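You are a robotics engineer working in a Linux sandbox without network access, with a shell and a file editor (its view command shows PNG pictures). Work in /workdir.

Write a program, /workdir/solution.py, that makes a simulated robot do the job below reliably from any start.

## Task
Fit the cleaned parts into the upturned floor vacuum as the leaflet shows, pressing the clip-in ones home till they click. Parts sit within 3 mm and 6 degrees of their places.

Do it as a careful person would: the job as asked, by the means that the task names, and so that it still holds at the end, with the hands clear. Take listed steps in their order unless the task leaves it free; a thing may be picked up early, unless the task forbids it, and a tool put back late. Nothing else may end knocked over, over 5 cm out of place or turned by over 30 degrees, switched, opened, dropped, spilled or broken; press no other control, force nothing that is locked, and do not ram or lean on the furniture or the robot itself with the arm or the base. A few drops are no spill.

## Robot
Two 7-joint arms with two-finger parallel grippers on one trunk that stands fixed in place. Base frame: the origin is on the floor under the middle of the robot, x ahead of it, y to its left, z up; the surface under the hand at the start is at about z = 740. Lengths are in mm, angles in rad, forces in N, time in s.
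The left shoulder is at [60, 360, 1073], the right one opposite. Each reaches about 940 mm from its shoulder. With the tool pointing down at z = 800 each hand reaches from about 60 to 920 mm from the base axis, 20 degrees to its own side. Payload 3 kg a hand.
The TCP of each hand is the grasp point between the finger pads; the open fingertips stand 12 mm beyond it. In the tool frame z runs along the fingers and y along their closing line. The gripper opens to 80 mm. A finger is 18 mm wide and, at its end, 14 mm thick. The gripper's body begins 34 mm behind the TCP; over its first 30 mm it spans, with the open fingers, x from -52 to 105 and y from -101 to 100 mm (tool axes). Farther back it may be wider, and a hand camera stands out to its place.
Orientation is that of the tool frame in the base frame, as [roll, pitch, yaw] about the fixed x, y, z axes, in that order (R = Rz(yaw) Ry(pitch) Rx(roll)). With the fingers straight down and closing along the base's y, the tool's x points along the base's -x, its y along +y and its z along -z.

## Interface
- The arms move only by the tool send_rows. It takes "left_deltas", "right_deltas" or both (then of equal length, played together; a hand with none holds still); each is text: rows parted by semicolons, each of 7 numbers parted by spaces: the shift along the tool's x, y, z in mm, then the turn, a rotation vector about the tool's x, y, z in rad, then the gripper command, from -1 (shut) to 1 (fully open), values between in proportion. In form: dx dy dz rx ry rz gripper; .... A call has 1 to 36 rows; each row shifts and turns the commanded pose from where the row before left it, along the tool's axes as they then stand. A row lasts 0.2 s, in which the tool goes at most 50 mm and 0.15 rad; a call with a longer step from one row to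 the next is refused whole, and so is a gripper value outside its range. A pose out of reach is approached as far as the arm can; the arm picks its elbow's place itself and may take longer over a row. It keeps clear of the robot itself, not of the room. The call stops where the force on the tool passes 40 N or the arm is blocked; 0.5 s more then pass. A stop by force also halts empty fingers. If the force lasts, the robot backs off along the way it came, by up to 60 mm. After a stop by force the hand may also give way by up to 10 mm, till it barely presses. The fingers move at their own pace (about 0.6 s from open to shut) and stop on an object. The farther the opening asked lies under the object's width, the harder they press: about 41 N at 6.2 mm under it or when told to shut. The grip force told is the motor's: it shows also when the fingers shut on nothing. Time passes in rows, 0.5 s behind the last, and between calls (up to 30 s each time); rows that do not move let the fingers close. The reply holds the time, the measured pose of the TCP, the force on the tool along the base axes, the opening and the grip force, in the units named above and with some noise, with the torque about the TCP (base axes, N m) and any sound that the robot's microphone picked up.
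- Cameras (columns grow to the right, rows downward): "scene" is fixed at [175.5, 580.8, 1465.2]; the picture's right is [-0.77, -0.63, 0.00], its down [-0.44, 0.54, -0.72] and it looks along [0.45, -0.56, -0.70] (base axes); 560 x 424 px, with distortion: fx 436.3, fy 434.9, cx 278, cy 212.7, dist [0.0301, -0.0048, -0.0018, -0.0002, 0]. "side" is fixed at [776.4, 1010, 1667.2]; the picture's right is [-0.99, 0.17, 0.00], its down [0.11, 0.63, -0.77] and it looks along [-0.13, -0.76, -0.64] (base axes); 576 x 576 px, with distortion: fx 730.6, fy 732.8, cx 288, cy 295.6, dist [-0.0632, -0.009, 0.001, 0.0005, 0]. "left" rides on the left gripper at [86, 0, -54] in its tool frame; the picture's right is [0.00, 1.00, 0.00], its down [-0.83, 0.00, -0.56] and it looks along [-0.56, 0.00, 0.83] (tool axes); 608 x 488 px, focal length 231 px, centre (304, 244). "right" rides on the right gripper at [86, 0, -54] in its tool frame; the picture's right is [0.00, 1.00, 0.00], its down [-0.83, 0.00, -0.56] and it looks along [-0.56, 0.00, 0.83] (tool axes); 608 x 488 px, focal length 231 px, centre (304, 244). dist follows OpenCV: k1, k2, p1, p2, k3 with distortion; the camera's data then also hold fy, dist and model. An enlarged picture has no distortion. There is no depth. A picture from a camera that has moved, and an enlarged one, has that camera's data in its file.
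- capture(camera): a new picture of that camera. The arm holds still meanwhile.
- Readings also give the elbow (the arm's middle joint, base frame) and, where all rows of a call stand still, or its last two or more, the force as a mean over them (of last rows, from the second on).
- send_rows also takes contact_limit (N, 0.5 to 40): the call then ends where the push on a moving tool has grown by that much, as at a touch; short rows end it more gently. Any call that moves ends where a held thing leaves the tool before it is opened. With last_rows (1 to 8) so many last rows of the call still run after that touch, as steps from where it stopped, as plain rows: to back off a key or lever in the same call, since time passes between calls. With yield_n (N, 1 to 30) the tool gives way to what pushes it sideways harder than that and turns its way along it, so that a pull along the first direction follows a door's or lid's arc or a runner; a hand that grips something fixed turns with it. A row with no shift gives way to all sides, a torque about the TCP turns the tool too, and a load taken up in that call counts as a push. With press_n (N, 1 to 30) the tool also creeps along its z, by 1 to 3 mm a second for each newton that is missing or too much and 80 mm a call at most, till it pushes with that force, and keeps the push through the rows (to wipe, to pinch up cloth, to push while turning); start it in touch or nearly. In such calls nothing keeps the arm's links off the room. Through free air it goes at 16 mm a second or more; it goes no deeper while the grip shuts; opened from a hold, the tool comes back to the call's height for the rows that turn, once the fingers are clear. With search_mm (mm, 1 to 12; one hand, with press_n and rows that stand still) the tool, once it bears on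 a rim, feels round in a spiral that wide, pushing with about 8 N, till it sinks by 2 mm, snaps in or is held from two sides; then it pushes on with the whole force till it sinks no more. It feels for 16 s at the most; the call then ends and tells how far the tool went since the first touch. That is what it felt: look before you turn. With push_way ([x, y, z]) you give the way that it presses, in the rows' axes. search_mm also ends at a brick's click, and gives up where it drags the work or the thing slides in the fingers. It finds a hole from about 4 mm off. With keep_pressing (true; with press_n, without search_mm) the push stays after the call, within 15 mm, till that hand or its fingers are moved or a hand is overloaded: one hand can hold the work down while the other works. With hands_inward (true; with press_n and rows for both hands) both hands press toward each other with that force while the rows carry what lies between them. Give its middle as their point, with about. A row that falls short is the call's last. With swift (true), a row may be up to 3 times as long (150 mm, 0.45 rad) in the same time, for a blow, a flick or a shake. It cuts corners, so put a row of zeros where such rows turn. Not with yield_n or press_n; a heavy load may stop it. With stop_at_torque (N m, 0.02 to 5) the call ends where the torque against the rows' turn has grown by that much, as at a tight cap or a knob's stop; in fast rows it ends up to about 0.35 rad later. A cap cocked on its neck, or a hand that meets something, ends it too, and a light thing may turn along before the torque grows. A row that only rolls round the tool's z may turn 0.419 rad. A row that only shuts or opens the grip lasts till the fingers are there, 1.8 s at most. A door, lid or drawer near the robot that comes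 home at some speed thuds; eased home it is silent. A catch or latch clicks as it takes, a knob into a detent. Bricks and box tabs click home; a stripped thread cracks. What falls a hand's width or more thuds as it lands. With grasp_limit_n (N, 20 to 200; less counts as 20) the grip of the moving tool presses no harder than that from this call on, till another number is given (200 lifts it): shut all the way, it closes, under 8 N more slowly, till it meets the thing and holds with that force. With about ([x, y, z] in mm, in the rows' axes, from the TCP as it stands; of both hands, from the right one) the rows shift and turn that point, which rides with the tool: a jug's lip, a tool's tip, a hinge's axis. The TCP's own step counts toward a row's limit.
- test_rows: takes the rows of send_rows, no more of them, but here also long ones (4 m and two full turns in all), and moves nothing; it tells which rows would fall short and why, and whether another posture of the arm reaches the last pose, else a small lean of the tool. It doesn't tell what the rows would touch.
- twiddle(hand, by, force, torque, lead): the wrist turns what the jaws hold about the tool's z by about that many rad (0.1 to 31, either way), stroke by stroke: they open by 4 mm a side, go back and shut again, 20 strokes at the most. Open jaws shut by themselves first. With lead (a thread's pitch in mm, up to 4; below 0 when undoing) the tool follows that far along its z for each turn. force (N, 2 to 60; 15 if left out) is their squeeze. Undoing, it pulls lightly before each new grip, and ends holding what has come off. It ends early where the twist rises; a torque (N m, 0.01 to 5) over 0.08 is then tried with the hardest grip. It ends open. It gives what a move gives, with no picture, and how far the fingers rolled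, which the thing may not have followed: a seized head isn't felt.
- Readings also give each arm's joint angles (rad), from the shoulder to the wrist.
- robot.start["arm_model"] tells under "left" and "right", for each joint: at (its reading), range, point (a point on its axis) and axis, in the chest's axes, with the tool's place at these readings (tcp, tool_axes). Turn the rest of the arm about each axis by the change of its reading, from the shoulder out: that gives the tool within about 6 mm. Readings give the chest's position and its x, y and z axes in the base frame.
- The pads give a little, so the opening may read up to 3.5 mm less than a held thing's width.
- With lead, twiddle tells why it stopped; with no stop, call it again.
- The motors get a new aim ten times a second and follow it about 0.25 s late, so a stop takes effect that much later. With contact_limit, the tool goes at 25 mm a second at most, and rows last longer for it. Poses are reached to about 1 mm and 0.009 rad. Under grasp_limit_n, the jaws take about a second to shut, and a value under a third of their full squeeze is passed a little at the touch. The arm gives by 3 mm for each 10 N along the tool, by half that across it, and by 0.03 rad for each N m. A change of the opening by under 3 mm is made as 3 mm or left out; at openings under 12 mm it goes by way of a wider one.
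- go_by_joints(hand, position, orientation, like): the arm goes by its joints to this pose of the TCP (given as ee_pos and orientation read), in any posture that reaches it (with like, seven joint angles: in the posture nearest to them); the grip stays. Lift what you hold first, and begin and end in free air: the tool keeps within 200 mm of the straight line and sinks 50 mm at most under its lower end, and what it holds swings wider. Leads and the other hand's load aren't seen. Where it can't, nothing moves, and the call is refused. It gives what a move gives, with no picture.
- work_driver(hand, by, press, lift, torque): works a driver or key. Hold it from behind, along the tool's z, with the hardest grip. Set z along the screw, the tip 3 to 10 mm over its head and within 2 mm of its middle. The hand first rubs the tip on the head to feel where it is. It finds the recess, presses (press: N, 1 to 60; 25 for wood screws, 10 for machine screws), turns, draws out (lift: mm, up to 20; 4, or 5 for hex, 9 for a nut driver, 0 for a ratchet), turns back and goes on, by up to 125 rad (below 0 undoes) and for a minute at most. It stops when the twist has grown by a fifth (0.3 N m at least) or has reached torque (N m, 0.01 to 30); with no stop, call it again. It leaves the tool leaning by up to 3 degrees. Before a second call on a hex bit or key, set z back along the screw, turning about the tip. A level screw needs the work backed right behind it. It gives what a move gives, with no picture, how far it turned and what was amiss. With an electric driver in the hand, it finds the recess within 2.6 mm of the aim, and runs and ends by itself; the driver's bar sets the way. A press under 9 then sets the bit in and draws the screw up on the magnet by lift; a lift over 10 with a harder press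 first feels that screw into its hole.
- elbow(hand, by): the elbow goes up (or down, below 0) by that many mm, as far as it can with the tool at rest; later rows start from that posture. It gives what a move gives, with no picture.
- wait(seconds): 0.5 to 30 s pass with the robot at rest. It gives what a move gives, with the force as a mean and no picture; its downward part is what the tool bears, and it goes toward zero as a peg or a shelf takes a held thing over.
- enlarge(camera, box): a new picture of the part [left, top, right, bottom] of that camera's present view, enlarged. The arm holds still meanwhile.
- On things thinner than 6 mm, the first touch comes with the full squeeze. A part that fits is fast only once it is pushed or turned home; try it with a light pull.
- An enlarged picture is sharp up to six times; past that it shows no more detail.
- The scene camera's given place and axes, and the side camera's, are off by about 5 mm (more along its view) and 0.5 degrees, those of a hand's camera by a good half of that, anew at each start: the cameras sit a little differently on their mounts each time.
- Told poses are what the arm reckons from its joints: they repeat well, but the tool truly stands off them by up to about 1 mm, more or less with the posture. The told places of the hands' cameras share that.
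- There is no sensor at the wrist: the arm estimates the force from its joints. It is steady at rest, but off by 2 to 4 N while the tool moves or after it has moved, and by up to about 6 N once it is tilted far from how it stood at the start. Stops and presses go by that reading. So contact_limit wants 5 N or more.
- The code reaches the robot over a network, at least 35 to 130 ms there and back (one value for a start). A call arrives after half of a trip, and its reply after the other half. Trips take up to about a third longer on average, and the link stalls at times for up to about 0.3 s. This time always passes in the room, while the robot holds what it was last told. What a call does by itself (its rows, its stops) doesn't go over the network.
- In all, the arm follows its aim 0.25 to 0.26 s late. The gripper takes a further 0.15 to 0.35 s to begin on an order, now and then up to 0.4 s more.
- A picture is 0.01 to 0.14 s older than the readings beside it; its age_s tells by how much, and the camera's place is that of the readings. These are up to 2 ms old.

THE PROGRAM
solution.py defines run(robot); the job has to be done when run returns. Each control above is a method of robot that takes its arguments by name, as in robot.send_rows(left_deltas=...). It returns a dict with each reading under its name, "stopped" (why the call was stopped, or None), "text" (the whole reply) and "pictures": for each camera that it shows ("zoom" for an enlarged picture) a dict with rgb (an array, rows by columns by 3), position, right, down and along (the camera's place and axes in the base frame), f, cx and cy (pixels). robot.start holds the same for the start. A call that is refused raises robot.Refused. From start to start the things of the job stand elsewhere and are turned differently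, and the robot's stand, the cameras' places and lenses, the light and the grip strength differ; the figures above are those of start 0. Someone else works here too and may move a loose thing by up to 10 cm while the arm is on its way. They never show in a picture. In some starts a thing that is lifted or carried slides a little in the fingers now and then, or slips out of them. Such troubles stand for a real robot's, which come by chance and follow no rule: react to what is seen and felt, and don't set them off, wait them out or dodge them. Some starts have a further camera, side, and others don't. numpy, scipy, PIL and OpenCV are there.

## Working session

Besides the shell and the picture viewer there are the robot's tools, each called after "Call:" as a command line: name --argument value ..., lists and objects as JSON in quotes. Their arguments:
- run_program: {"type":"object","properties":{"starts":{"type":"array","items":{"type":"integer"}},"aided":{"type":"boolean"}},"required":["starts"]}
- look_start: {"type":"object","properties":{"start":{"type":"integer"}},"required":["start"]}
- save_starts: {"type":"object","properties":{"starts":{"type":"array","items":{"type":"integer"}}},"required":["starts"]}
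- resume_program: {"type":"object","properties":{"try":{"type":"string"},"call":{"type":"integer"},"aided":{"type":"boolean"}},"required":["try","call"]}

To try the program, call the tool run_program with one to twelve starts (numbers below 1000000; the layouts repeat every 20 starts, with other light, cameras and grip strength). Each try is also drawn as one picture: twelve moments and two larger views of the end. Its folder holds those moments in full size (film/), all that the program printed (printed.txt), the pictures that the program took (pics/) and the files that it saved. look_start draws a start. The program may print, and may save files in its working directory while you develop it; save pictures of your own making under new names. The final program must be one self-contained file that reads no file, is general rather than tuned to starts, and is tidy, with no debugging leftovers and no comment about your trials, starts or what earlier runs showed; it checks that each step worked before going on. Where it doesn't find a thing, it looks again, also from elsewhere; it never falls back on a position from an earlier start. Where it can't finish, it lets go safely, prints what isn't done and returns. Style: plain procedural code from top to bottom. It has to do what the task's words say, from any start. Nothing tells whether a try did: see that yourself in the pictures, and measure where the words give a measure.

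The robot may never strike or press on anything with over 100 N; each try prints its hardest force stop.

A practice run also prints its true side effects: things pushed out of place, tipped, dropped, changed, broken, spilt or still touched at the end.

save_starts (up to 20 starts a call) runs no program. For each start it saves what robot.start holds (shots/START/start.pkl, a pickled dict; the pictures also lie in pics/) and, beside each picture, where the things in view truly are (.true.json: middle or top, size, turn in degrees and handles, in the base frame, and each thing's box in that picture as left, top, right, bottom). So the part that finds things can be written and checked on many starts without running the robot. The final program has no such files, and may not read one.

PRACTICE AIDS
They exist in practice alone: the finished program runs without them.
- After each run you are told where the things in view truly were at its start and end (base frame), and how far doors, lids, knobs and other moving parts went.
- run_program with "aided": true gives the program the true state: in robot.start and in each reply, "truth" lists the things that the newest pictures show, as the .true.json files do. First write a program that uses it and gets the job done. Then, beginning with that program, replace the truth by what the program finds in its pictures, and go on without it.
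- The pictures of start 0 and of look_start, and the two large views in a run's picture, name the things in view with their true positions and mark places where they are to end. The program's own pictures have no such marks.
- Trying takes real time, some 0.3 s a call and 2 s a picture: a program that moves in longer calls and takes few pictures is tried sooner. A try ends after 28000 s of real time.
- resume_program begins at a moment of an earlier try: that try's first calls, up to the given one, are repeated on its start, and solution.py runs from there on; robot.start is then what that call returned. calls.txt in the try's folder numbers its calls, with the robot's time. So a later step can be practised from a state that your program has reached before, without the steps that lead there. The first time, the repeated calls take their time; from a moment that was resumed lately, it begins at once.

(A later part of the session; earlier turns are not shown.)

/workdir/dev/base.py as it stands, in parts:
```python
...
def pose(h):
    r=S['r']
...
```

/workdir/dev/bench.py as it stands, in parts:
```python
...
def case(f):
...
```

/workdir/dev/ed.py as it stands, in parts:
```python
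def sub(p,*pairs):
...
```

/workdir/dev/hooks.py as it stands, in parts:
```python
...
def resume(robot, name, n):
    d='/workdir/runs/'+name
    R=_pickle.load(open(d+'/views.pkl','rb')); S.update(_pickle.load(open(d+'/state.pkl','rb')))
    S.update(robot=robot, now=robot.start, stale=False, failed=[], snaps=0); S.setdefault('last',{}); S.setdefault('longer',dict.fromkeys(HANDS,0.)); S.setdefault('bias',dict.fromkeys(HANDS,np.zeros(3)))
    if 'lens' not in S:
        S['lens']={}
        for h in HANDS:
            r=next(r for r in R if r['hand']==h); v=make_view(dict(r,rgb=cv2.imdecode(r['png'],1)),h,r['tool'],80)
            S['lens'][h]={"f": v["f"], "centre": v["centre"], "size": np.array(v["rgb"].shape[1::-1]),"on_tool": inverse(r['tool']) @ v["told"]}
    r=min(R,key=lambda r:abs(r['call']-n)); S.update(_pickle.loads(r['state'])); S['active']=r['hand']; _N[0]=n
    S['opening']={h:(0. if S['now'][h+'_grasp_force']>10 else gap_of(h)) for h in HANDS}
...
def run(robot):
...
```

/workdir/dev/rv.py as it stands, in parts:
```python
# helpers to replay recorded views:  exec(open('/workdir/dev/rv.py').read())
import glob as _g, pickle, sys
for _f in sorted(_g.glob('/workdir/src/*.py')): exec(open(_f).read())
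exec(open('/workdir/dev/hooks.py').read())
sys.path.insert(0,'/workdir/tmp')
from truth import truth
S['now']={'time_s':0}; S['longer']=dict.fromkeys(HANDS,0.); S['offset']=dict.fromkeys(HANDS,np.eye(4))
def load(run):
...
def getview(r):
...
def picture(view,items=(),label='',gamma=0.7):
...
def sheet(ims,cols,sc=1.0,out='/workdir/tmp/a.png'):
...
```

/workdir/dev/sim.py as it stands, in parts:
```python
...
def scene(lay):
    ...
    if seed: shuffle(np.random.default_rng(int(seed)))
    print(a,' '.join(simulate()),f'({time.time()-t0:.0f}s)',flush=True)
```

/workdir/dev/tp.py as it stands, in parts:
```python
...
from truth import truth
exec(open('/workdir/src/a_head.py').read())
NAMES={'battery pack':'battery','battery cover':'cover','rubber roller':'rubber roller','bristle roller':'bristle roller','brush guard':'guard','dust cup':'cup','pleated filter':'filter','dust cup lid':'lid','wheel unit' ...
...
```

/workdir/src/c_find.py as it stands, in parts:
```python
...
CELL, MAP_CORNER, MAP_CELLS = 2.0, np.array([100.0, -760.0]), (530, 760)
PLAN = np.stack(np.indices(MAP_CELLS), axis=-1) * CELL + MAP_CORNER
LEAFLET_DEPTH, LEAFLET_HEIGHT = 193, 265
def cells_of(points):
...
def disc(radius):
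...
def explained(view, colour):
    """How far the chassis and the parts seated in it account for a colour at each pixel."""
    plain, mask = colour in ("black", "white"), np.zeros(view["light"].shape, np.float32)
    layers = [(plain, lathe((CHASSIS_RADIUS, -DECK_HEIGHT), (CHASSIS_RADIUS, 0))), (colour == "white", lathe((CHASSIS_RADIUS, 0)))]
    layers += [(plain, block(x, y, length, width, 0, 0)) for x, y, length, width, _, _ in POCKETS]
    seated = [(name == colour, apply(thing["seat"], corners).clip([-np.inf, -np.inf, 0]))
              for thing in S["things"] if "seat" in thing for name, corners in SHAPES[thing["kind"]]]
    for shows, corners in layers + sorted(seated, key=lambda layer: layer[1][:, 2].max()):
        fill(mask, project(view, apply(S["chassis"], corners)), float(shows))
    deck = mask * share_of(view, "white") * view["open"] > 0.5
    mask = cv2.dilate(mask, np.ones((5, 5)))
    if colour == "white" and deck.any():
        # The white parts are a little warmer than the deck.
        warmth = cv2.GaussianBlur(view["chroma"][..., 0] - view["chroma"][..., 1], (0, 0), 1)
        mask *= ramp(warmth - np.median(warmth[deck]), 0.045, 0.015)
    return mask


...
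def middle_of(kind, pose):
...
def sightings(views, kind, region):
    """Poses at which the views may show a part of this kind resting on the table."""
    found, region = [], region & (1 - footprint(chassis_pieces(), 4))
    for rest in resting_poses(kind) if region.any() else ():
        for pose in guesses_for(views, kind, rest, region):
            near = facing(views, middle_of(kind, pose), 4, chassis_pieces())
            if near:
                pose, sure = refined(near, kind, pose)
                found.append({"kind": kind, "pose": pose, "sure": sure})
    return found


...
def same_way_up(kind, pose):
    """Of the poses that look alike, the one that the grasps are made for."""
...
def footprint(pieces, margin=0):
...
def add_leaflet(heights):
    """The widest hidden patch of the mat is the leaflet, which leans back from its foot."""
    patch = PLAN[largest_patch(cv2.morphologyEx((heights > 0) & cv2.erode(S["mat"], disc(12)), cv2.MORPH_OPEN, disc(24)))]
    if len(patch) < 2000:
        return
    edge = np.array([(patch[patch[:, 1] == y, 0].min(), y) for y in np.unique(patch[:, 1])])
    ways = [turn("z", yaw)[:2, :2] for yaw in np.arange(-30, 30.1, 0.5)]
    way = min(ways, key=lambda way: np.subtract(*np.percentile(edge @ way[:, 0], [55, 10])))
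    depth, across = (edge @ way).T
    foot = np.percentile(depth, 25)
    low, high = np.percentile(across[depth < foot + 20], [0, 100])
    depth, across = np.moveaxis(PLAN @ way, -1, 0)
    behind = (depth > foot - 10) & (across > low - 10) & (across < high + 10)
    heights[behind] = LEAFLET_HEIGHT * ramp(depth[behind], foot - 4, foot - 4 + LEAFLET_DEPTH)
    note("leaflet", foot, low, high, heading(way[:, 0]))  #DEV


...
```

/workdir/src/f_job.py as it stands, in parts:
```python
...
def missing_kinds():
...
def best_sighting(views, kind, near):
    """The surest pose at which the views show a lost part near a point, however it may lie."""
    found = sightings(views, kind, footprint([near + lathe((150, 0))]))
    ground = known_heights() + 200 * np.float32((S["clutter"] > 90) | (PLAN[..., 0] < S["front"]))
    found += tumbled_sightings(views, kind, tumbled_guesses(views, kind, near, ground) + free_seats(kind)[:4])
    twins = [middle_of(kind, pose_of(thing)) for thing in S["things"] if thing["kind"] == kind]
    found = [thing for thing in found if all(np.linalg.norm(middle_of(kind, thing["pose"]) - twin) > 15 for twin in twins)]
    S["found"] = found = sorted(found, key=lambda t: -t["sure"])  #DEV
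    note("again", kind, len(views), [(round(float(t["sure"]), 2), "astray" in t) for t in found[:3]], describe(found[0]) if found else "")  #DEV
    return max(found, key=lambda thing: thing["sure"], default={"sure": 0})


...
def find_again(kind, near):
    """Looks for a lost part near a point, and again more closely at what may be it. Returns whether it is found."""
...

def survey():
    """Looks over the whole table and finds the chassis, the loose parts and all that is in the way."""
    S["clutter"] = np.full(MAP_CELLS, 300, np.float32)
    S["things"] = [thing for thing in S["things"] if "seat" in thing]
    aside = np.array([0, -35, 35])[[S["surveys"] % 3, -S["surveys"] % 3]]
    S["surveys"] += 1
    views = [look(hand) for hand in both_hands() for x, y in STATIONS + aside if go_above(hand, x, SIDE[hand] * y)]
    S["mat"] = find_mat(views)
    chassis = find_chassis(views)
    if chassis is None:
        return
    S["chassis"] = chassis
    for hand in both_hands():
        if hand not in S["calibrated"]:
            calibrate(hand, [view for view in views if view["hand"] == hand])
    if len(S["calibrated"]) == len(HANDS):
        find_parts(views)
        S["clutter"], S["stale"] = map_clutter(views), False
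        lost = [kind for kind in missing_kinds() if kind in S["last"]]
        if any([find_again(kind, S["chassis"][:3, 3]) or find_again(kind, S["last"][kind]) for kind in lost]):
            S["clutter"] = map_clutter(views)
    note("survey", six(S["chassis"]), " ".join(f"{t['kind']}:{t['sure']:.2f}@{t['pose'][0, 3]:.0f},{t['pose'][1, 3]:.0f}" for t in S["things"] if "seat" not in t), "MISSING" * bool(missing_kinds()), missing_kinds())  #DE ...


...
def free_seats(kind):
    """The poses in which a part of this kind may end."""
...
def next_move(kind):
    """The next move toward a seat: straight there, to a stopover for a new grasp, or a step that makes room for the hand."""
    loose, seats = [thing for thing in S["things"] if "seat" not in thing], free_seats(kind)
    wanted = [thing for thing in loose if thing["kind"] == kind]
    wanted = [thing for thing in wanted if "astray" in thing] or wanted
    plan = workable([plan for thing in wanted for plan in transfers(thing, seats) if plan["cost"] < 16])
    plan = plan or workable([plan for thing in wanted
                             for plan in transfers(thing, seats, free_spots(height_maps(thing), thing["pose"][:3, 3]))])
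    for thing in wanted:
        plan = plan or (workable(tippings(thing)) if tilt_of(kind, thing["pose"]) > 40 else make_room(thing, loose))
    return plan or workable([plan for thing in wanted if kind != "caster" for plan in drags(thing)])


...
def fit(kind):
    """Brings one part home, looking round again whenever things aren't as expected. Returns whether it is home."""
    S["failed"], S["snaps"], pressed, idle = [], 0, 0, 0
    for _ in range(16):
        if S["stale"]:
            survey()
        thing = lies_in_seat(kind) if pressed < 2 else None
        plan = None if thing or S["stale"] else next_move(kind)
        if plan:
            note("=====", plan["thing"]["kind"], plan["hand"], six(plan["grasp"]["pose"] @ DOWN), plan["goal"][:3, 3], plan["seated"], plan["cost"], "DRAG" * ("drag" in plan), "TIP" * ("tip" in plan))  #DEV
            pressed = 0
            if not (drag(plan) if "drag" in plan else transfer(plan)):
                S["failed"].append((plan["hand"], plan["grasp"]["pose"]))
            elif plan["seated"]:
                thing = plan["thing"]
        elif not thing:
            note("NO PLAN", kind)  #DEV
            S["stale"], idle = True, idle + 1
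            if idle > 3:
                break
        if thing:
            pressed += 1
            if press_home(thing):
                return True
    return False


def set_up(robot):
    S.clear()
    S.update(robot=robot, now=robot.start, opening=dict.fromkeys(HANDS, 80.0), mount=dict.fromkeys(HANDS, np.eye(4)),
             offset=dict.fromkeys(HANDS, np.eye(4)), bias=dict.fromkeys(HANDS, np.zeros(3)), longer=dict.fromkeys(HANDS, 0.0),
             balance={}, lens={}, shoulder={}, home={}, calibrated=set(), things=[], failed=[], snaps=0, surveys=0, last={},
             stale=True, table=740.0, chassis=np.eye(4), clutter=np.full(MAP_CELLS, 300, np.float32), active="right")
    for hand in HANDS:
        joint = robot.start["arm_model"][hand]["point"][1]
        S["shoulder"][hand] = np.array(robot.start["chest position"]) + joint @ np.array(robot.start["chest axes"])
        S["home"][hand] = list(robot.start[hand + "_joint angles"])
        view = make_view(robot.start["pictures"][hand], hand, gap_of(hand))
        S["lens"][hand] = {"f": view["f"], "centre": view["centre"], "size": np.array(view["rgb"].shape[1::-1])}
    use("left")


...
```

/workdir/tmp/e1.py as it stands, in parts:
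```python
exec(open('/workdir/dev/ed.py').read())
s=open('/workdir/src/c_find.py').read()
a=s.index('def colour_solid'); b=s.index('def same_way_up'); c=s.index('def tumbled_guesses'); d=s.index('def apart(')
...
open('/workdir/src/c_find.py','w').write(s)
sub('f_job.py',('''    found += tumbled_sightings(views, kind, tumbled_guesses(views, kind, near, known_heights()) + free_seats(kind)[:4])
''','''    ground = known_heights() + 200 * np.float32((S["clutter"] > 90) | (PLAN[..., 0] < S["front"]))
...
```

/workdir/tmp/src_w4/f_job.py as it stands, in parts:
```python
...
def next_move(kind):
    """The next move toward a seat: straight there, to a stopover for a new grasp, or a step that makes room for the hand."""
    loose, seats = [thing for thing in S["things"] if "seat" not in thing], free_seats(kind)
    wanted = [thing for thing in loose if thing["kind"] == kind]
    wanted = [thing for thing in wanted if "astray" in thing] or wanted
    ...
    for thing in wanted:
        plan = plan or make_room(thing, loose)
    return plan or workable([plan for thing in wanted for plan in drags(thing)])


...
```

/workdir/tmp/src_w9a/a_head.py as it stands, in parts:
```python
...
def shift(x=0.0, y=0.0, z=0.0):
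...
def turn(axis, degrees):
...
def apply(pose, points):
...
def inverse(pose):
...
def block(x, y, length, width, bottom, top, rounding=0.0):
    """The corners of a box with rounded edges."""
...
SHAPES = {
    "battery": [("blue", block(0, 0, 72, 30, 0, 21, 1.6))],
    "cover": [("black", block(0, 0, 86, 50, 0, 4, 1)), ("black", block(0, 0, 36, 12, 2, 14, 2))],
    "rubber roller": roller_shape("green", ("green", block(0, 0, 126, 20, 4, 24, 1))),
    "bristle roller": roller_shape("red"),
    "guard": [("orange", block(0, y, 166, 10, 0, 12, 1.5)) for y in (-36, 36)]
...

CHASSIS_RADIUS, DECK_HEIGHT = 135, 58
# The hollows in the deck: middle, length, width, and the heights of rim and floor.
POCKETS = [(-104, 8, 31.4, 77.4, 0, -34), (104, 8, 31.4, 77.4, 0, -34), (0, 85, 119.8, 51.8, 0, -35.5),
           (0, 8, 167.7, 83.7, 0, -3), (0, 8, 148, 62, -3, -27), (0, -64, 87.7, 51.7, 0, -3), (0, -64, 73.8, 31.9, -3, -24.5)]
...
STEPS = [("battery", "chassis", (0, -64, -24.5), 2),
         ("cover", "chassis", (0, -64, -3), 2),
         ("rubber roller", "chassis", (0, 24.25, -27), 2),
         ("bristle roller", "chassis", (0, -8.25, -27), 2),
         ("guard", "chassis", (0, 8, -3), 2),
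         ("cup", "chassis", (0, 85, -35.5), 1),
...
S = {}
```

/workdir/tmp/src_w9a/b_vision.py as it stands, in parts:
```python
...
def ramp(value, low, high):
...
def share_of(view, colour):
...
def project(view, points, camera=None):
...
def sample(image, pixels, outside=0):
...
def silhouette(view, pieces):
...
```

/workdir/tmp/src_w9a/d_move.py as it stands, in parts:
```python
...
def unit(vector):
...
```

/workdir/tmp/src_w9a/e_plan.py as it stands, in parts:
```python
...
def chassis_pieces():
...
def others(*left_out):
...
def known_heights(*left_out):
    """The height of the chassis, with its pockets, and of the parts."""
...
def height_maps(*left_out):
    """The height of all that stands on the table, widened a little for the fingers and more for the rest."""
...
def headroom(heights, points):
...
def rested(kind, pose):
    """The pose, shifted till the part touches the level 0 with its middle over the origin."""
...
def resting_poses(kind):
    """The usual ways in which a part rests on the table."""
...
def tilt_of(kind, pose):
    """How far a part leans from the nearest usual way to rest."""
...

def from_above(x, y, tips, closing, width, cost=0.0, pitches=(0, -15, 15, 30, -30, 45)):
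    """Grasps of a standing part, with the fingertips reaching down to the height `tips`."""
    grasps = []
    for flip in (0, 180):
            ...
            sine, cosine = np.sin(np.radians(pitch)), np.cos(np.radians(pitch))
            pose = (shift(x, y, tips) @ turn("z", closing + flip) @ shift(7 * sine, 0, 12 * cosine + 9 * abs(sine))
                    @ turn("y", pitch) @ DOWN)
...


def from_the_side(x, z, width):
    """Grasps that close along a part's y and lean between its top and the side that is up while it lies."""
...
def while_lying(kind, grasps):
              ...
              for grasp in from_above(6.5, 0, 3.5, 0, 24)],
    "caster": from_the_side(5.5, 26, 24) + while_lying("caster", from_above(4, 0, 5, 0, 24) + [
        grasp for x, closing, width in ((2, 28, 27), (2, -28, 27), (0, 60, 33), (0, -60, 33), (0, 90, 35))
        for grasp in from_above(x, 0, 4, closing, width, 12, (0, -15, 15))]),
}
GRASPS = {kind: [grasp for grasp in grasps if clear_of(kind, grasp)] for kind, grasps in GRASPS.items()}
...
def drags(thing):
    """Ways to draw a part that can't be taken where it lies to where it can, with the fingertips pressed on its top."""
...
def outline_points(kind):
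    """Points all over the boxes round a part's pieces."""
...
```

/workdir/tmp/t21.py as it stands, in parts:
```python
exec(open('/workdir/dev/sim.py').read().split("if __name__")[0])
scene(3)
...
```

```bash
cd /workdir; ls -d runs/*/ | sed 's/runs\///; s/_start.*//' | uniq -c | tr '\n' ' ' | tr -s ' '; echo; for d in runs/0{16,17,18,19,20,21,22,23,24,25,26,27,28,29,30}_*; do [ -f $d/log.txt ] && ! grep -q DROPPED $d/log.txt && grep -E "LOST|\] again" $d/log.txt | sed "s|^|${d#runs/} |" | sed -E 's/_start/ /; s/ t[0-9]+\]//; s/\[\(/(/; s/\), \(.*\)\]/)/' | cut -c1-110; done
```

```text
 2 009 1 010 10 011 4 012 2 016 4 017 4 018 6 019 1 020 1 021 8 022 1 023 6 024 10 025 4 026 6 027 6 028 7 029 7 030 1 031 1 032 1 033 7 034 7 035 
016 42 [598 LOST wheel 18.3 [630.7,-166.9,866.4]
017 70 [177 LOST rubber roller 23.8 [445.6,239.7,779.0]
017 73 [84 LOST battery 4.7 [737.5,-191.8,837.5]
017 73 [142 LOST battery 25.4 [721.2,-180.9,839.5]
017 78 [487 LOST caster 0.0 [549.4,365.4,815.9]
018 103 [234 again guard 4 (0.72, False) at [467, 419, 746] tilt 0
018 103 [376 again lid 4 (0.26, True) at [418, 172, 812] tilt 3
018 103 [620 again caster 4 (0.45, False) at [396, -376, 752] tilt 90
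018 103 [699 again caster 4 (0.37, False) at [395, -376, 752] tilt 90
018 104 [170 again rubber roller 4 (0.79, False) at [430, 207, 755] tilt 0
018 104 [201 again rubber roller 4 (0.78, False) at [428, 207, 755] tilt 0
018 104 [264 again bristle roller 4 (0.39, False) at [358, 236, 755] tilt 0
018 104 [299 again bristle roller 4 (0.38, False) at [357, 236, 755] tilt 0
018 105 [525 again caster 4 (0.68, False) at [794, -179, 752] tilt 90
018 118 [232 again bristle roller 4 (0.1, True) at [578, 140, 805] tilt 12
018 118 [290 again bristle roller 4 (0.12, True) at [578, 140, 805] tilt 10
018 118 [345 again bristle roller 4 (0.11, True) at [578, 140, 804] tilt 8
019 107 [231 again bristle roller 4 (0.55, True) at [471, -61, 795] tilt 9
019 108 [109 again cup 4 (0.77, False) at [434, -313, 762] tilt 0
019 109 [311 again filter 4 (0.56, False) at [300, -232, 757] tilt 0
019 109 [414 again wheel 4 (0.86, False) at [690, 420, 754] tilt 90
019 120 [172 again cover 4 (0.92, False) at [684, -252, 746] tilt 0
019 138 [164 again rubber roller 4 (0.83, False) at [524, 462, 753] tilt 0
019 138 [266 again bristle roller 4 (0.45, True) at [579, 139, 793] tilt 23
019 138 [321 again bristle roller 4 (0.45, True) at [579, 139, 793] tilt 21
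021 138 [278 again bristle roller 4 (0.47, True) at [579, 139, 793] tilt 20 TRUE [580, 140, 794] tilt 22
021 138 [327 again bristle roller 4 (0.7, False) at [680, -211, 753] tilt 0 TRUE [681, -209, 754] tilt 0
022 111 [334 again filter 4 (0.85, False) at [387, -278, 757] tilt 0
022 111 [899 again caster 4 (0.05, False) at [696, 141, 752] tilt 90
022 111 [966 again caster 4 (0.1, True) at [591, 58, 810] tilt 2
022 111 [1028 again caster 4 (0.1, True) at [591, 58, 809] tilt 2
022 112 [561 LOST wheel [697.7,371.6,853.8]
022 112 [577 again wheel 4 (0.77, False) at [700, 377, 756] tilt 90
022 112 [724 LOST brush [594.9,-142.2,847.8]
022 112 [736 again brush 4 (0.78, False) at [602, -182, 749] tilt 0
022 115 [163 again rubber roller 4 (0.86, False) at [444, 185, 755] tilt 0
022 115 [489 LOST wheel [497.1,234.3,852.9]
022 115 [501 again wheel 4 (0.84, False) at [499, 243, 756] tilt 90
022 117 [508 again wheel 4 (0.89, False) at [722, 352, 754] tilt 90
022 158 [165 again rubber roller 4 (0.87, False) at [495, 392, 755] tilt 0
022 158 [191 again rubber roller 4 (0.85, False) at [544, 351, 755] tilt 0
022 158 [209 LOST rubber roller [566.2,287.6,840.8]
022 158 [221 again rubber roller 4 (0.82, False) at [537, 352, 755] tilt 0
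022 158 [719 again brush 3 (0.74, False) at [868, -177, 749] tilt 0
022 158 [791 again brush 3 (0.74, False) at [870, -175, 749] tilt 0
024 111 [433 again wheel 4 (0.8, False) at [312, -176, 756] tilt 90
024 115 [475 again wheel 4 (0.72, False) at [655, 125, 755] tilt 90
024 126 [360 again lid 4 (0.62, False) at [561, -122, 747] tilt 0
024 126 [439 again wheel 4 (0.86, False) at [729, 430, 755] tilt 90
024 126 [640 LOST caster [396.8,-164.2,845.7]
024 126 [659 again caster 4 (0.66, False) at [387, -182, 752] tilt 90
024 130 [660 LOST caster [339.4,-373.7,838.6]
024 130 [681 again caster 4 (0.77, False) at [334, -391, 753] tilt 90
025 143 [468 LOST wheel [350.3,-119,855.9]
025 143 [488 again wheel 4 (0.03, True) at [314, 96, 796] tilt 4
025 143 [547 again wheel 4 (0.03, True) at [316, 100, 795] tilt 5
025 143 [696 again wheel 4 (0.03, True) at [315, 100, 795] tilt 4
025 147 [474 again wheel 4 (0.86, False) at [677, 123, 756] tilt 90
025 148 [522 LOST wheel [478.7,219.4,866.9]
025 148 [537 again wheel 4 (0.88, False) at [560, 226, 757] tilt 90
025 149 [401 LOST wheel [684.8,422.5,866.2]
025 149 [416 again wheel 4 (0.86, False) at [690, 422, 755] tilt 90
028 157 [322 LOST filter [495,-343.9,844.9]
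028 157 [337 again filter 4 (0.67, False) at [477, -376, 758] tilt 0
028 157 [518 LOST wheel [638.3,317.7,773.7]
028 159 [675 again caster 4 (0.02, True) at [462, 130, 812] tilt 73
028 159 [744 again caster 4 (0.03, True) at [464, 136, 808] tilt 59
028 159 [813 again caster 4 (0.04, True) at [464, 137, 809] tilt 63
028 159 [890 again caster 4 (0.03, True) at [463, 137, 812] tilt 79
028 159 [959 again caster 4 (0.03, True) at [464, 138, 815] tilt 103
028 161 [161 LOST rubber roller [486,235,843.0]
028 161 [179 again rubber roller 4 (0.58, True) at [360, 345, 755] tilt 0
028 162 [223 again bristle roller 4 (0.74, False) at [371, 173, 754] tilt 0
028 162 [409 LOST lid [601.2,-59.7,833.4]
028 162 [425 again lid 4 (0.77, False) at [591, -72, 746] tilt 0
028 162 [593 LOST wheel [642.4,-197.6,795.3]
028 163 [137 again cover 4 (0.89, False) at [629, -266, 747] tilt 0
028 163 [455 LOST wheel [552.1,343.8,778.7]
028 163 [521 LOST wheel [555.6,339.4,852.8]
028 163 [536 again wheel 4 (0.81, False) at [552, 451, 755] tilt 90
028 163 [639 LOST wheel [643.8,428.2,860.6]
028 163 [654 again wheel 4 (0.82, False) at [678, 464, 755] tilt 90
028 163 [773 again caster 4 (0.65, False) at [454, -313, 752] tilt 90
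029 164 [529 LOST wheel [612.2,196.1,861.4]
029 164 [544 again wheel 4 (0.75, False) at [584, 170, 755] tilt 90
029 166 [238 again bristle roller 4 (0.69, False) at [412, 359, 755] tilt 0
029 166 [322 again guard 4 (0.61, False) at [521, 402, 747] tilt 0
029 167 [305 again cup 4 (0.98, False) at [516, -293, 762] tilt 0
029 167 [501 LOST wheel [669.7,127.9,852.8]
029 167 [521 again wheel 4 (0.92, False) at [660, 124, 755] tilt 90
029 167 [548 LOST wheel [522.7,155.4,862.2]
029 167 [565 again wheel 4 (0.69, False) at [475, 150, 770] tilt 0
029 168 [175 again rubber roller 4 (0.88, False) at [505, 244, 753] tilt 0
029 169 [178 again rubber roller 4 (0.86, False) at [316, 216, 755] tilt 0
029 169 [511 again wheel 4 (0.8, False) at [618, 301, 756] tilt 90
030 170 [152 LOST rubber roller [449.3,211.1,841.3]
030 170 [171 again rubber roller 4 (0.83, False) at [429, 254, 755] tilt 0
030 170 [614 LOST caster [451.1,-172.2,870.0]
030 170 [631 again caster 4 (0.38, True) at [321, -129, 752] tilt 54
030 171 [222 again rubber roller 4 (0.57, True) at [453, 59, 796] tilt 9
030 172 [452 again wheel 4 (0.88, False) at [366, 346, 755] tilt 90
030 173 [393 LOST wheel [518.2,391.6,853.7]
030 173 [408 again wheel 4 (0.38, True) at [492, 332, 768] tilt 135
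030 173 [468 again wheel 4 (0.38, True) at [491, 332, 769] tilt 135
030 173 [527 again wheel 4 (0.36, True) at [492, 332, 769] tilt 135
030 173 [586 again wheel 4 (0.36, True) at [491, 332, 768] tilt 135
```

```bash
cd /workdir; cat > dev/mc.py <<'E'
# offline: can the planner recover a dropped part?  mc.py kind[,kind] N seed [wall]
__name__='mc'
exec(open('/workdir/dev/sim.py').read())
import multiprocessing as mp
def com(kind):
    H=[ConvexHull(c) for _,c in SHAPES[kind]]; return sum(h.volume*h.points[h.vertices].mean(axis=0) for h in H)/sum(h.volume for h in H)
def settle(kind,pose,rng):
    P=np.vstack([c for _,c in SHAPES[kind]])-com(kind); R=pose[:3,:3].copy(); h=lambda R:-(P@R[2]).min()
    for step in (3,3,1,.3):
        for _ in range(80):
            C=[Rotation.from_rotvec(np.radians(step)*np.array([np.cos(a),np.sin(a),0])).as_matrix()@R for a in np.linspace(0,6.283,24,endpoint=False)+rng.uniform(0,.3)]
            b=min(C,key=h)
            if h(b)>=h(R)-1e-3: break
            R=b
    p=np.eye(4); p[:3,:3]=R; return shift(*middle_of(kind,pose)[:2],S['table'])@rested(kind,same_way_up(kind,p))
def setup(kind,seed,wall):
    rng=np.random.default_rng(seed)
    while not scene(int(rng.integers(20))): pass
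    for step in STEPS:
        t=next(t for t in S['things'] if t['kind']==step[0] and 'seat' not in t)
        if step[0]==kind and (kind not in('wheel','brush') or rng.random()<.5 or sum(u['kind']==kind and 'seat' not in u for u in S['things'])==1): break
        t['seat']=inverse(S['chassis'])@free_seats(step[0])[0]
    maps=height_maps(t); c0=middle_of(kind,t['pose'])
    while True:
        p=shift(*(c0+rng.normal(0,50,3)))
        p[:3,:3]=Rotation.random(random_state=int(rng.integers(1e9))).as_matrix() if rng.random()<.6 else (turn('z',rng.uniform(0,360))@resting_poses(kind)[-1])[:3,:3]
        p=settle(kind,p,rng); pts=apply(p,np.vstack([c for _,c in SHAPES[kind]]+[outline_points(kind)*.8+.2*com(kind)]))
        raw=cv2.erode(maps['fingers'],disc(2))
        if headroom(raw,pts)<-2 or headroom(-cv2.dilate(S['mat'],disc(4)).astype(float),pts*[1,1,0])<0.5: continue
        if wall:
            way=unit((S['chassis'][:3,3]-p[:3,3])*[1,1,0]) if rng.random()<.6 else apply(turn('z',rng.uniform(0,360)),[1,0,0])
            for n in range(150):
                if headroom(raw,pts+2*(n+1)*way)<-2: break
            else: continue
            p=shift(*(2*n*way))@p
            if not S['mat'][tuple(cells_of(p[:3,3]).astype(int))]: continue
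        break
    t['pose']=p
    if tilt_of(kind,p)>12: t['astray']=True
    return t,rng
def one(a):
    kind,seed,wall=a; t,rng=setup(*a); p=t['pose']; t0=time.time()
    out=[f"{seed}:t{np.degrees(np.arccos(np.clip(p[2,2],-1,1))):.0f}r{np.linalg.norm((middle_of(kind,p)-S['chassis'][:3,3])[:2]):.0f}"]
    S['things']=[u for u in S['things'] if u is t or u['kind']!=kind or 'seat' in u]
    for n in range(9):
        plan=next_move(kind)
        if plan is None: return False,' '.join(out+['NO'])
        if plan['seated']: return True,' '.join(out)
        u=plan['thing']; u.update(pose=plan['goal'],shifted=u.get('shifted',0)+1); u.pop('astray',None); S['active']=plan['hand']
        if 'tip' in plan or tilt_of(u['kind'],u['pose'])>12:
            u['pose']=settle(u['kind'],u['pose'],rng)
            if tilt_of(u['kind'],u['pose'])>12: u['astray']=True
        out.append('~' if 'drag' in plan else 'T' if 'tip' in plan else '>' if u is t else 'o')
    return False,' '.join(out+['LOOP'])
if sys.argv[1:] and 'MCONLY' not in globals():
  with mp.Pool(2) as P:
    for kind in sys.argv[1].replace('_',' ').split(','):
        t0=time.time(); r=P.map(one,[(kind,int(sys.argv[3])+i,len(sys.argv)>4) for i in range(int(sys.argv[2]))],1)
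        print(kind,sum(ok for ok,_ in r),'/',len(r),f'{time.time()-t0:.0f}s','; '.join(s for ok,s in r if not ok),flush=True)
E
ls tmp/scene*.pkl | wc -l; OMP_NUM_THREADS=1 timeout 570 python3 dev/mc.py caster,wheel,brush 20 0
```

```text
20
```

```bash
cd /workdir; cat > tmp/m1.py <<'E'
MCONLY=1
exec(open('/workdir/dev/mc.py').read())
import cProfile,pstats
for s in range(3):
    t0=time.time(); setup('caster',s,False); print('setup',time.time()-t0,flush=True)
cProfile.run("print(one(('caster',1,False)))",'/workdir/tmp/prof'); pstats.Stats('/workdir/tmp/prof').sort_stats('cumtime').print_stats(14)
E
OMP_NUM_THREADS=1 timeout 200 python3 tmp/m1.py | cut -c1-130 | grep -v '^$'
```

```text
setup 0.06245279312133789
setup 0.03803706169128418
setup 0.03855752944946289
(True, '1:t90r237')
Mon Dec 28 12:20:16 2026    /workdir/tmp/prof
         368535 function calls in 0.590 seconds
   Ordered by: cumulative time
   List reduced from 220 to 14 due to restriction <14>
   ncalls  tottime  percall  cumtime  percall filename:lineno(function)
        1    0.000    0.000    0.590    0.590 {built-in method builtins.exec}
        1    0.000    0.000    0.590    0.590 <string>:1(<module>)
        1    0.000    0.000    0.590    0.590 <string>:41(one)
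        1    0.000    0.000    0.550    0.550 <string>:525(next_move)
        1    0.003    0.003    0.547    0.547 <string>:277(transfers)
     2600    0.011    0.000    0.530    0.000 <string>:220(grasp_cost)
      680    0.088    0.000    0.331    0.000 <string>:46(posture)
     1421    0.031    0.000    0.109    0.000 <string>:52(headroom)
      680    0.002    0.000    0.073    0.000 <string>:215(shortfall)
```

```bash
cd /workdir; pkill -f dev/mc.py; sed -i "s/^import multiprocessing as mp/__name__='__main__'\nimport multiprocessing as mp/" dev/mc.py; OMP_NUM_THREADS=1 timeout 280 python3 dev/mc.py caster,wheel,brush 20 0;  OMP_NUM_THREADS=1 timeout 280 python3 dev/mc.py caster,wheel,brush 20 100 wall
```

```text
caster 20 / 20 27s 
wheel 20 / 20 88s 
brush 19 / 20 32s 13:t180r316 ~ ~ ~ T NO
caster 8 / 20 59s 101:t90r151 NO; 102:t90r153 NO; 104:t90r153 NO; 105:t128r392 NO; 107:t128r149 NO; 108:t90r151 NO; 111:t90r151 NO; 113:t128r463 NO; 115:t128r149 NO; 116:t90r149 NO; 117:t90r150 NO; 119:t90r152 NO
wheel 18 / 20 102s 108:t90r398 NO; 119:t90r415 NO
brush 20 / 20 15s 
```

```bash
cd /workdir; OMP_NUM_THREADS=1 python3 tmp/fa.py 035_start187 wheel 520 558 2>&1 | tail -3; cp tmp/a.png tmp/a1.png;  OMP_NUM_THREADS=1 python3 tmp/fa.py 035_start187 wheel 1030 1096 2>&1 | tail -5; python3 -c "
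import cv2,numpy as np
cv2.imwrite('/workdir/tmp/a.png',np.vstack([cv2.imread('/workdir/tmp/a1.png'),cv2.imread('/workdir/tmp/a.png')]))"
```

```text
[(531, 382), (534, 415), (537, 435), (540, 415), (548, 499), (551, 514), (554, 500), (557, 480)]
531 [576. -81. 703.] [0 t0] again wheel 4 [(0.12, True), (0.11, True), (0.09, True)] at [765, -144, 775] tilt 64
548 [ 762. -150.  751.] [0 t0] again wheel 4 [(0.12, True), (0.1, True), (0.1, True)] at [766, -144, 752] tilt 68
[(1030, 230), (1033, 230), (1038, 1376), (1041, 1376), (1047, 380), (1050, 417), (1053, 435), (1056, 415), (1062, 380), (1065, 414), (1068, 435), (1071, 415), (1078, 503), (1081, 510), (1084, 500), (1087, 481)]
1038 [584. -99. 883.] [0 t0] again wheel 4 [(0.09, True), (0.05, True), (0.03, True)] at [568, -85, 820] tilt 39 TRUE [574, -88, 794] tilt 155
1053 [522. -75. 719.] [0 t0] again wheel 4 [(0.04, True), (0.04, True), (0.04, True)] at [335, -102, 855] tilt 15 TRUE [366, -73, 794] tilt 0
1068 [ 627. -172.  884.] [0 t0] again wheel 4 [(0.22, True), (0.16, True), (0.15, True)] at [797, -5, 779] tilt 27
```

View /workdir/tmp/a.png

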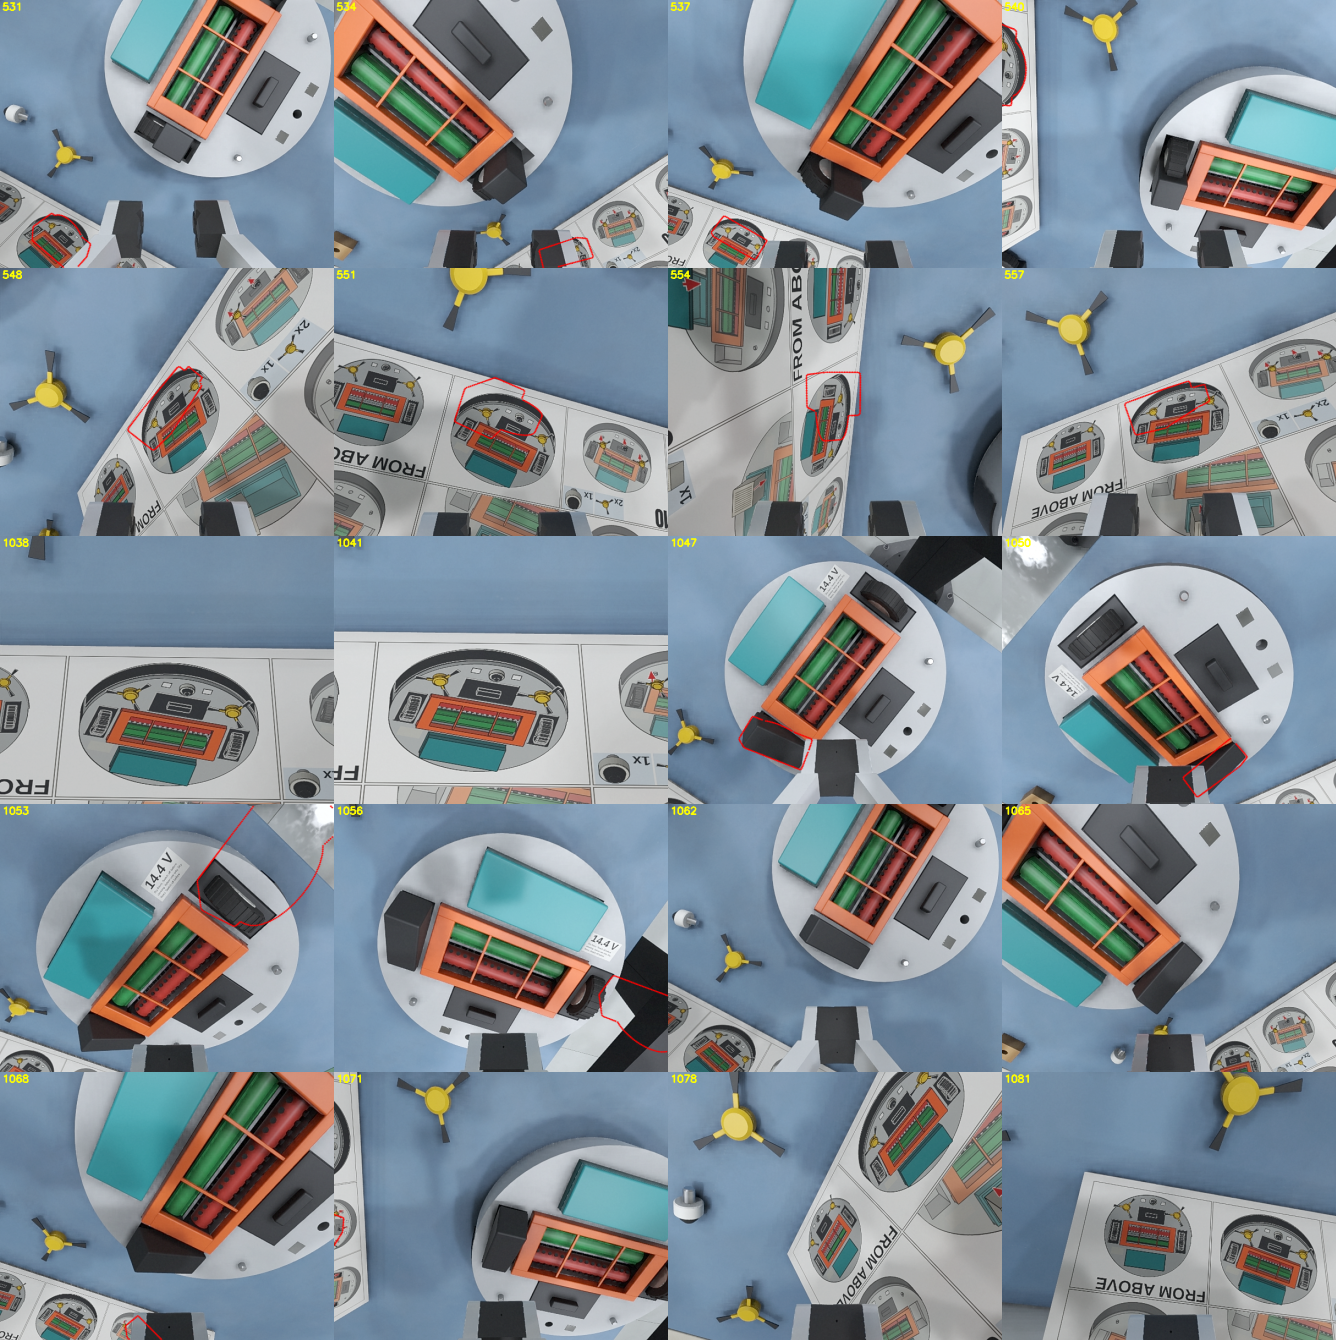

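```bash
cd /workdir; cat > tmp/l1.py <<'E'
CASEONLY=1
exec(open('/workdir/dev/bench.py').read())
ims=[]
for f in sorted(_g.glob('/workdir/tmp/bench/deck_wheel*.pkl')):
    C=case(f)
    if '185_937' in f: continue
    a=[];b=[]
    for v in C['views']:
        m=silhouette(v,[apply(C['ref'],c) for n,c in SHAPES['wheel'] if n=='black']); seated=silhouette(v,others())
        blk=(share_of(v,'black')>.5)&(v['open']>0)
        a+=list(v['light'][(cv2.erode(m,np.ones((5,5)))>0)&blk]); b+=list(v['light'][(explained(v,'black')>0)&(cv2.dilate(m|seated,np.ones((9,9)))==0)&blk])
    print(os.path.basename(f)[15:-4],'wheel',np.percentile(a,[10,50,90]).round(2),'chassis',np.percentile(b,[10,30,50,90]).round(2))
for run in ('035_start187','035_start180','035_start183'):
    R=load(run); r=next(r for r in R if 'cal' and r['f']>300 and r['call']>40); v=getview(r); S.update(pickle.loads(R[40]['state']))
    g=np.dstack([*np.meshgrid(np.arange(40,140,.25),np.arange(30,130,.25)),np.zeros((400,400))]); im=sample(picture(v),project(v,apply(S['chassis'],g)))
    for k in range(0,400,40): im[k,::4]=im[::4,k]=(0,0,255)
    ims.append(im)
sheet(ims,3)
E
OMP_NUM_THREADS=1 python3 tmp/l1.py
```

```text
180_530 wheel [-1.66 -1.44 -1.11] chassis [-1.66 -1.52 -0.81 -0.23]
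181_526 wheel [-1.51 -0.9  -0.73] chassis [-1.35 -1.04 -0.79 -0.26]
181_560 wheel [-1.54 -1.16 -0.69] chassis [-1.63 -1.24 -0.97 -0.29]
183_477 wheel [-2.05 -1.74 -1.2 ] chassis [-1.17 -0.81 -0.46 -0.18]
184_531 wheel [-1.92 -1.5  -0.96] chassis [-2.04 -1.51 -1.19 -0.65]
184_912 wheel [-1.48 -1.25 -0.86] chassis [-1.55 -1.37 -0.71 -0.27]
187_537 wheel [-1.68 -1.28 -0.78] chassis [-1.54 -1.07 -0.63 -0.21]
187_574 wheel [-1.56 -1.24 -0.98] chassis [-2.25 -1.45 -0.5  -0.2 ]
187_864 wheel [-1.65 -1.33 -1.13] chassis [-1.35 -0.47 -0.32 -0.17]
```

View /workdir/tmp/a.png

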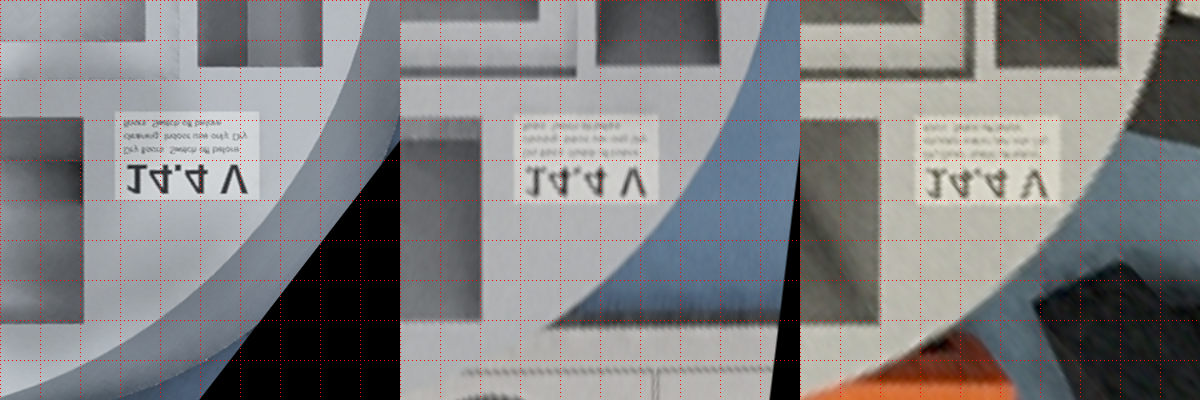

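```bash
cd /workdir; cat > tmp/e.py <<'E'
exec(open('/workdir/dev/ed.py').read())
sub('a_head.py',
('''CHASSIS_RADIUS, DECK_HEIGHT = 135, 58
''','''CHASSIS_RADIUS, DECK_HEIGHT = 135, 58
LABEL = block(87, 69, 40, 26, 0, 0)
'''))
sub('c_find.py',
('''    layers += [(plain, block(x, y, length, width, 0, 0)) for x, y, length, width, _, _ in POCKETS]
''','''    layers += [(plain, LABEL)] + [(plain, block(x, y, length, width, 0, 0)) for x, y, length, width, _, _ in POCKETS]
'''),
('''        # The white parts are a little warmer than the deck.
''','''        # The white parts are a little warmer than the deck, but not than its label.
'''),
('''        mask *= ramp(warmth - np.median(warmth[deck]), 0.045, 0.015)
''','''        mask *= np.maximum(ramp(warmth - np.median(warmth[deck]), 0.045, 0.015), silhouette(view, [apply(S["chassis"], LABEL)]))
'''),
('''    found, region = [], region & (1 - footprint(chassis_pieces(), 4))
''','''    found, region = [], region & (1 - footprint(chassis_pieces(), 4)) & ~S["leaflet"]
'''),
('''    heights[behind] = LEAFLET_HEIGHT * ramp(depth[behind], foot - 4, foot - 4 + LEAFLET_DEPTH)
''','''    heights[behind] = LEAFLET_HEIGHT * ramp(depth[behind], foot - 4, foot - 4 + LEAFLET_DEPTH)
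    S["leaflet"] = behind & (depth > foot + 10) & (across > low) & (across < high)
'''))
sub('f_job.py',
('''    ground = known_heights() + 200 * np.float32((S["clutter"] > 90) | (PLAN[..., 0] < S["front"]))
''','''    ground = known_heights() + 200 * np.float32((S["clutter"] > 90) | S["leaflet"] | (PLAN[..., 0] < S["front"]))
'''),
('''def survey():''','''def find_lost():
    """Looks closely for lost parts, which may have tumbled: where they seem to be, on the chassis, and where they were."""
    for kind, last in S["last"].items():
        doubtful = [thing for thing in S["things"] if thing["kind"] == kind and "seat" not in thing and thing["sure"] < 0.55]
        S["things"] = [thing for thing in S["things"] if not any(thing is other for other in doubtful)]
        for near in [middle_of(kind, thing["pose"]) for thing in doubtful] + [S["chassis"][:3, 3], last]:
            if kind in missing_kinds():
                find_again(kind, near)


def survey():'''),
('''        lost = [kind for kind in missing_kinds() if kind in S["last"]]
        if any([find_again(kind, S["chassis"][:3, 3]) or find_again(kind, S["last"][kind]) for kind in lost]):
''','''        if S["last"]:
            find_lost()
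'''),
('''        plan = None if thing or S["stale"] else next_move(kind)
''','''        astray = kind in S["last"] and kind in missing_kinds()
        plan = None if thing or astray or S["stale"] else next_move(kind)
'''.replace('astray','lost')),
('''clutter=np.full(MAP_CELLS, 300, np.float32), active="right")''','''clutter=np.full(MAP_CELLS, 300, np.float32),
             leaflet=np.zeros(MAP_CELLS, bool), active="right")'''))
sub('e_plan.py',
('''    "caster": from_the_side(5.5, 26, 24) + while_lying("caster", from_above(4, 0, 5, 0, 24) + [
        grasp for x, closing, width in ((2, 28, 27), (2, -28, 27), (0, 60, 33), (0, -60, 33), (0, 90, 35))
        for grasp in from_above(x, 0, 4, closing, width, 12, (0, -15, 15))]),
''','''    "caster": from_the_side(5.5, 26, 24) + while_lying("caster", from_above(4, 0, 5, 0, 24) + [
        grasp for x, closing, width in ((2, 0, 24), (2, 28, 27), (2, -28, 27), (0, 60, 33), (0, -60, 33), (0, 90, 35))
        for aside in (0, -5, 5) for grasp in from_above(x, 0, 4, closing, width, 12 + 2 * abs(aside), (0, -15, 15, 32, -32, 48), aside)]),
'''),
('''def from_above(x, y, tips, closing, width, cost=0.0, pitches=(0, -15, 15, 30, -30, 45)):''','''def from_above(x, y, tips, closing, width, cost=0.0, pitches=(0, -15, 15, 30, -30, 45), aside=0):'''),
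('''shift(7 * sine, 0, 12 * cosine''','''shift(7 * sine + aside, 0, 12 * cosine'''))
sub('dev/hooks.py',("S.setdefault('last',{});","S.setdefault('last',{}); S.setdefault('leaflet',np.zeros(MAP_CELLS,bool));"))
sub('dev/rv.py',("S['now']={'time_s':0};","S['now']={'time_s':0}; S['leaflet']=np.zeros(MAP_CELLS,bool);"))
E
python3 tmp/e.py; OMP_NUM_THREADS=1 timeout 500 python3 dev/mc.py caster 20 100 wall
```

```text
caster 17 / 20 187s 107:t128r149 NO; 113:t128r463 NO; 115:t128r149 NO
```

```bash
cd /workdir; cat > tmp/e.py <<'E'
exec(open('/workdir/dev/ed.py').read())
sub('f_job.py',('''for thing in wanted if kind != "caster" for plan in drags(thing)])''','''for thing in wanted for plan in drags(thing)])'''))
E
python3 tmp/e.py; (OMP_NUM_THREADS=1 python3 dev/mc.py caster 16 100 wall; OMP_NUM_THREADS=1 python3 dev/mc.py battery,cover,rubber_roller,guard,cup,filter,lid 14 0; OMP_NUM_THREADS=1 python3 dev/mc.py battery,cover,rubber_roller,guard,cup,filter,lid 10 100 wall) > tmp/mc.txt 2>&1; cat tmp/mc.txt
```

```text
caster 13 / 16 144s 107:t128r149 NO; 113:t128r463 NO; 115:t128r149 NO
battery 14 / 14 31s 
cover 11 / 14 32s 1:t180r346 T T ~ ~ ~ ~ ~ ~ ~ LOOP; 3:t180r358 NO; 13:t180r276 T T T T ~ ~ ~ ~ ~ LOOP
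rubber roller 14 / 14 2s 
guard 13 / 14 55s 1:t180r276 T T T T T T T T T LOOP
cup 13 / 14 47s 5:t90r224 T T T T T T T T T LOOP
filter 13 / 14 31s 4:t90r406 T T T T T T T T T LOOP
lid 14 / 14 14s 
battery 9 / 10 31s 109:t90r286 T T T T T T T T T LOOP
cover 8 / 10 10s 101:t158r215 ~ ~ ~ ~ ~ ~ ~ ~ ~ LOOP; 105:t158r385 NO
rubber roller 10 / 10 6s 
guard 10 / 10 13s 
cup 10 / 10 9s 
filter 10 / 10 14s 
lid 9 / 10 18s 102:t95r265 ~ ~ ~ ~ ~ ~ ~ ~ ~ LOOP
```

```bash
cd /workdir; cat > tmp/m2.py <<'E'
MCONLY=1
exec(open('/workdir/dev/mc.py').read())
def det(a):
    kind=a[0]; t,rng=setup(*a); out=[str(a)]
    for n in range(4):
        plan=next_move(kind); p=t['pose']
        out.append(f"  up {p[2,:3].round(1)} z-axis {p[:3,2].round(1)} at {p[:2,3].round()} -> "+('NO' if plan is None else f"{'T' if 'tip' in plan else '~' if 'drag' in plan else '>'} cost {plan['cost']:.0f} up {plan['goal'][2,:3].round(1)} w {plan['grasp']['width']:.0f}"))
        if plan is None or plan['seated']: break
        t['pose']=settle(kind,plan['goal'],rng); t['astray']=True
    return '\n'.join(out)
with mp.Pool(2) as P:
    for r in P.map(det,[('cup',5,False),('filter',4,False),('battery',109,True),('cover',1,False),('guard',1,False)]): print(r)
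E
OMP_NUM_THREADS=1 python3 tmp/m2.py
```

```text
('cup', 5, False)
  up [ 0. -1. -0.] z-axis [ 0.8  0.6 -0. ] at [379. -96.] -> T cost 89 up [ 1.  0. -0.] w 44
  up [ 1.  0. -0.] z-axis [-1.  -0.1 -0. ] at [566. 419.] -> T cost 96 up [ 0. -1. -0.] w 44
  up [ 0. -1. -0.] z-axis [-0.1  1.  -0. ] at [549. 396.] -> T cost 90 up [ 1.  0. -0.] w 44
  up [ 1.  0. -0.] z-axis [-1.  -0.1 -0. ] at [568. 421.] -> T cost 96 up [ 0. -1. -0.] w 44
('filter', 4, False)
  up [-1. -0.  0.] z-axis [-0.9 -0.3  0. ] at [ 404. -362.] -> T cost 89 up [ 0. -1.  0.] w 35
  up [ 0. -1.  0.] z-axis [-0.9 -0.3  0. ] at [ 567. -298.] -> T cost 89 up [1. 0. 0.] w 35
  up [1. 0. 0.] z-axis [-0.9 -0.3  0. ] at [ 571. -300.] -> T cost 88 up [-0.  1.  0.] w 35
  up [-0.  1.  0.] z-axis [-0.9 -0.3  0. ] at [ 613. -316.] -> T cost 87 up [1. 0. 0.] w 35
('battery', 109, True)
  up [-0.  1.  0.] z-axis [-0.7  0.7  0. ] at [ 322. -184.] -> T cost 96 up [1. 0. 0.] w 21
  up [1. 0. 0.] z-axis [-0.7  0.7  0. ] at [ 583. -106.] -> T cost 90 up [ 0. -1.  0.] w 21
  up [ 0. -1.  0.] z-axis [-1.  -0.2  0. ] at [630. 213.] -> T cost 95 up [1. 0. 0.] w 21
  up [1. 0. 0.] z-axis [-0.7  0.7  0. ] at [ 583. -106.] -> T cost 90 up [ 0. -1.  0.] w 21
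('cover', 1, False)
  up [-0. -0. -1.] z-axis [-0.  0. -1.] at [ 589. -249.] -> T cost 94 up [ 1. -0. -0.] w 50
  up [ 1. -0. -0.] z-axis [-1.   0.2 -0. ] at [ 596. -253.] -> T cost 89 up [ 0.  1. -0.] w 4
  up [-0.   0.4 -0.9] z-axis [-0.4  0.1 -0.9] at [ 622. -167.] -> ~ cost 49 up [-0.   0.4 -0.9] w 0
  up [-0.   0.4 -0.9] z-axis [-0.4  0.1 -0.9] at [ 590. -167.] -> ~ cost 49 up [-0.   0.4 -0.9] w 0
('guard', 1, False)
  up [ 0. -0. -1.] z-axis [-0.  0. -1.] at [552. 358.] -> T cost 109 up [-1. -0. -0.] w 10
  up [-1. -0. -0.] z-axis [-0.3  0.9 -0. ] at [444. 358.] -> T cost 87 up [ 0.2 -1.  -0. ] w 12
  up [-0. -1.  0.] z-axis [-1.   0.2  0. ] at [470. 391.] -> T cost 97 up [-1.  0.  0.] w 12
  up [-1. -0. -0.] z-axis [-0.3  0.9 -0. ] at [470. 388.] -> T cost 87 up [ 0. -1. -0.] w 12
```

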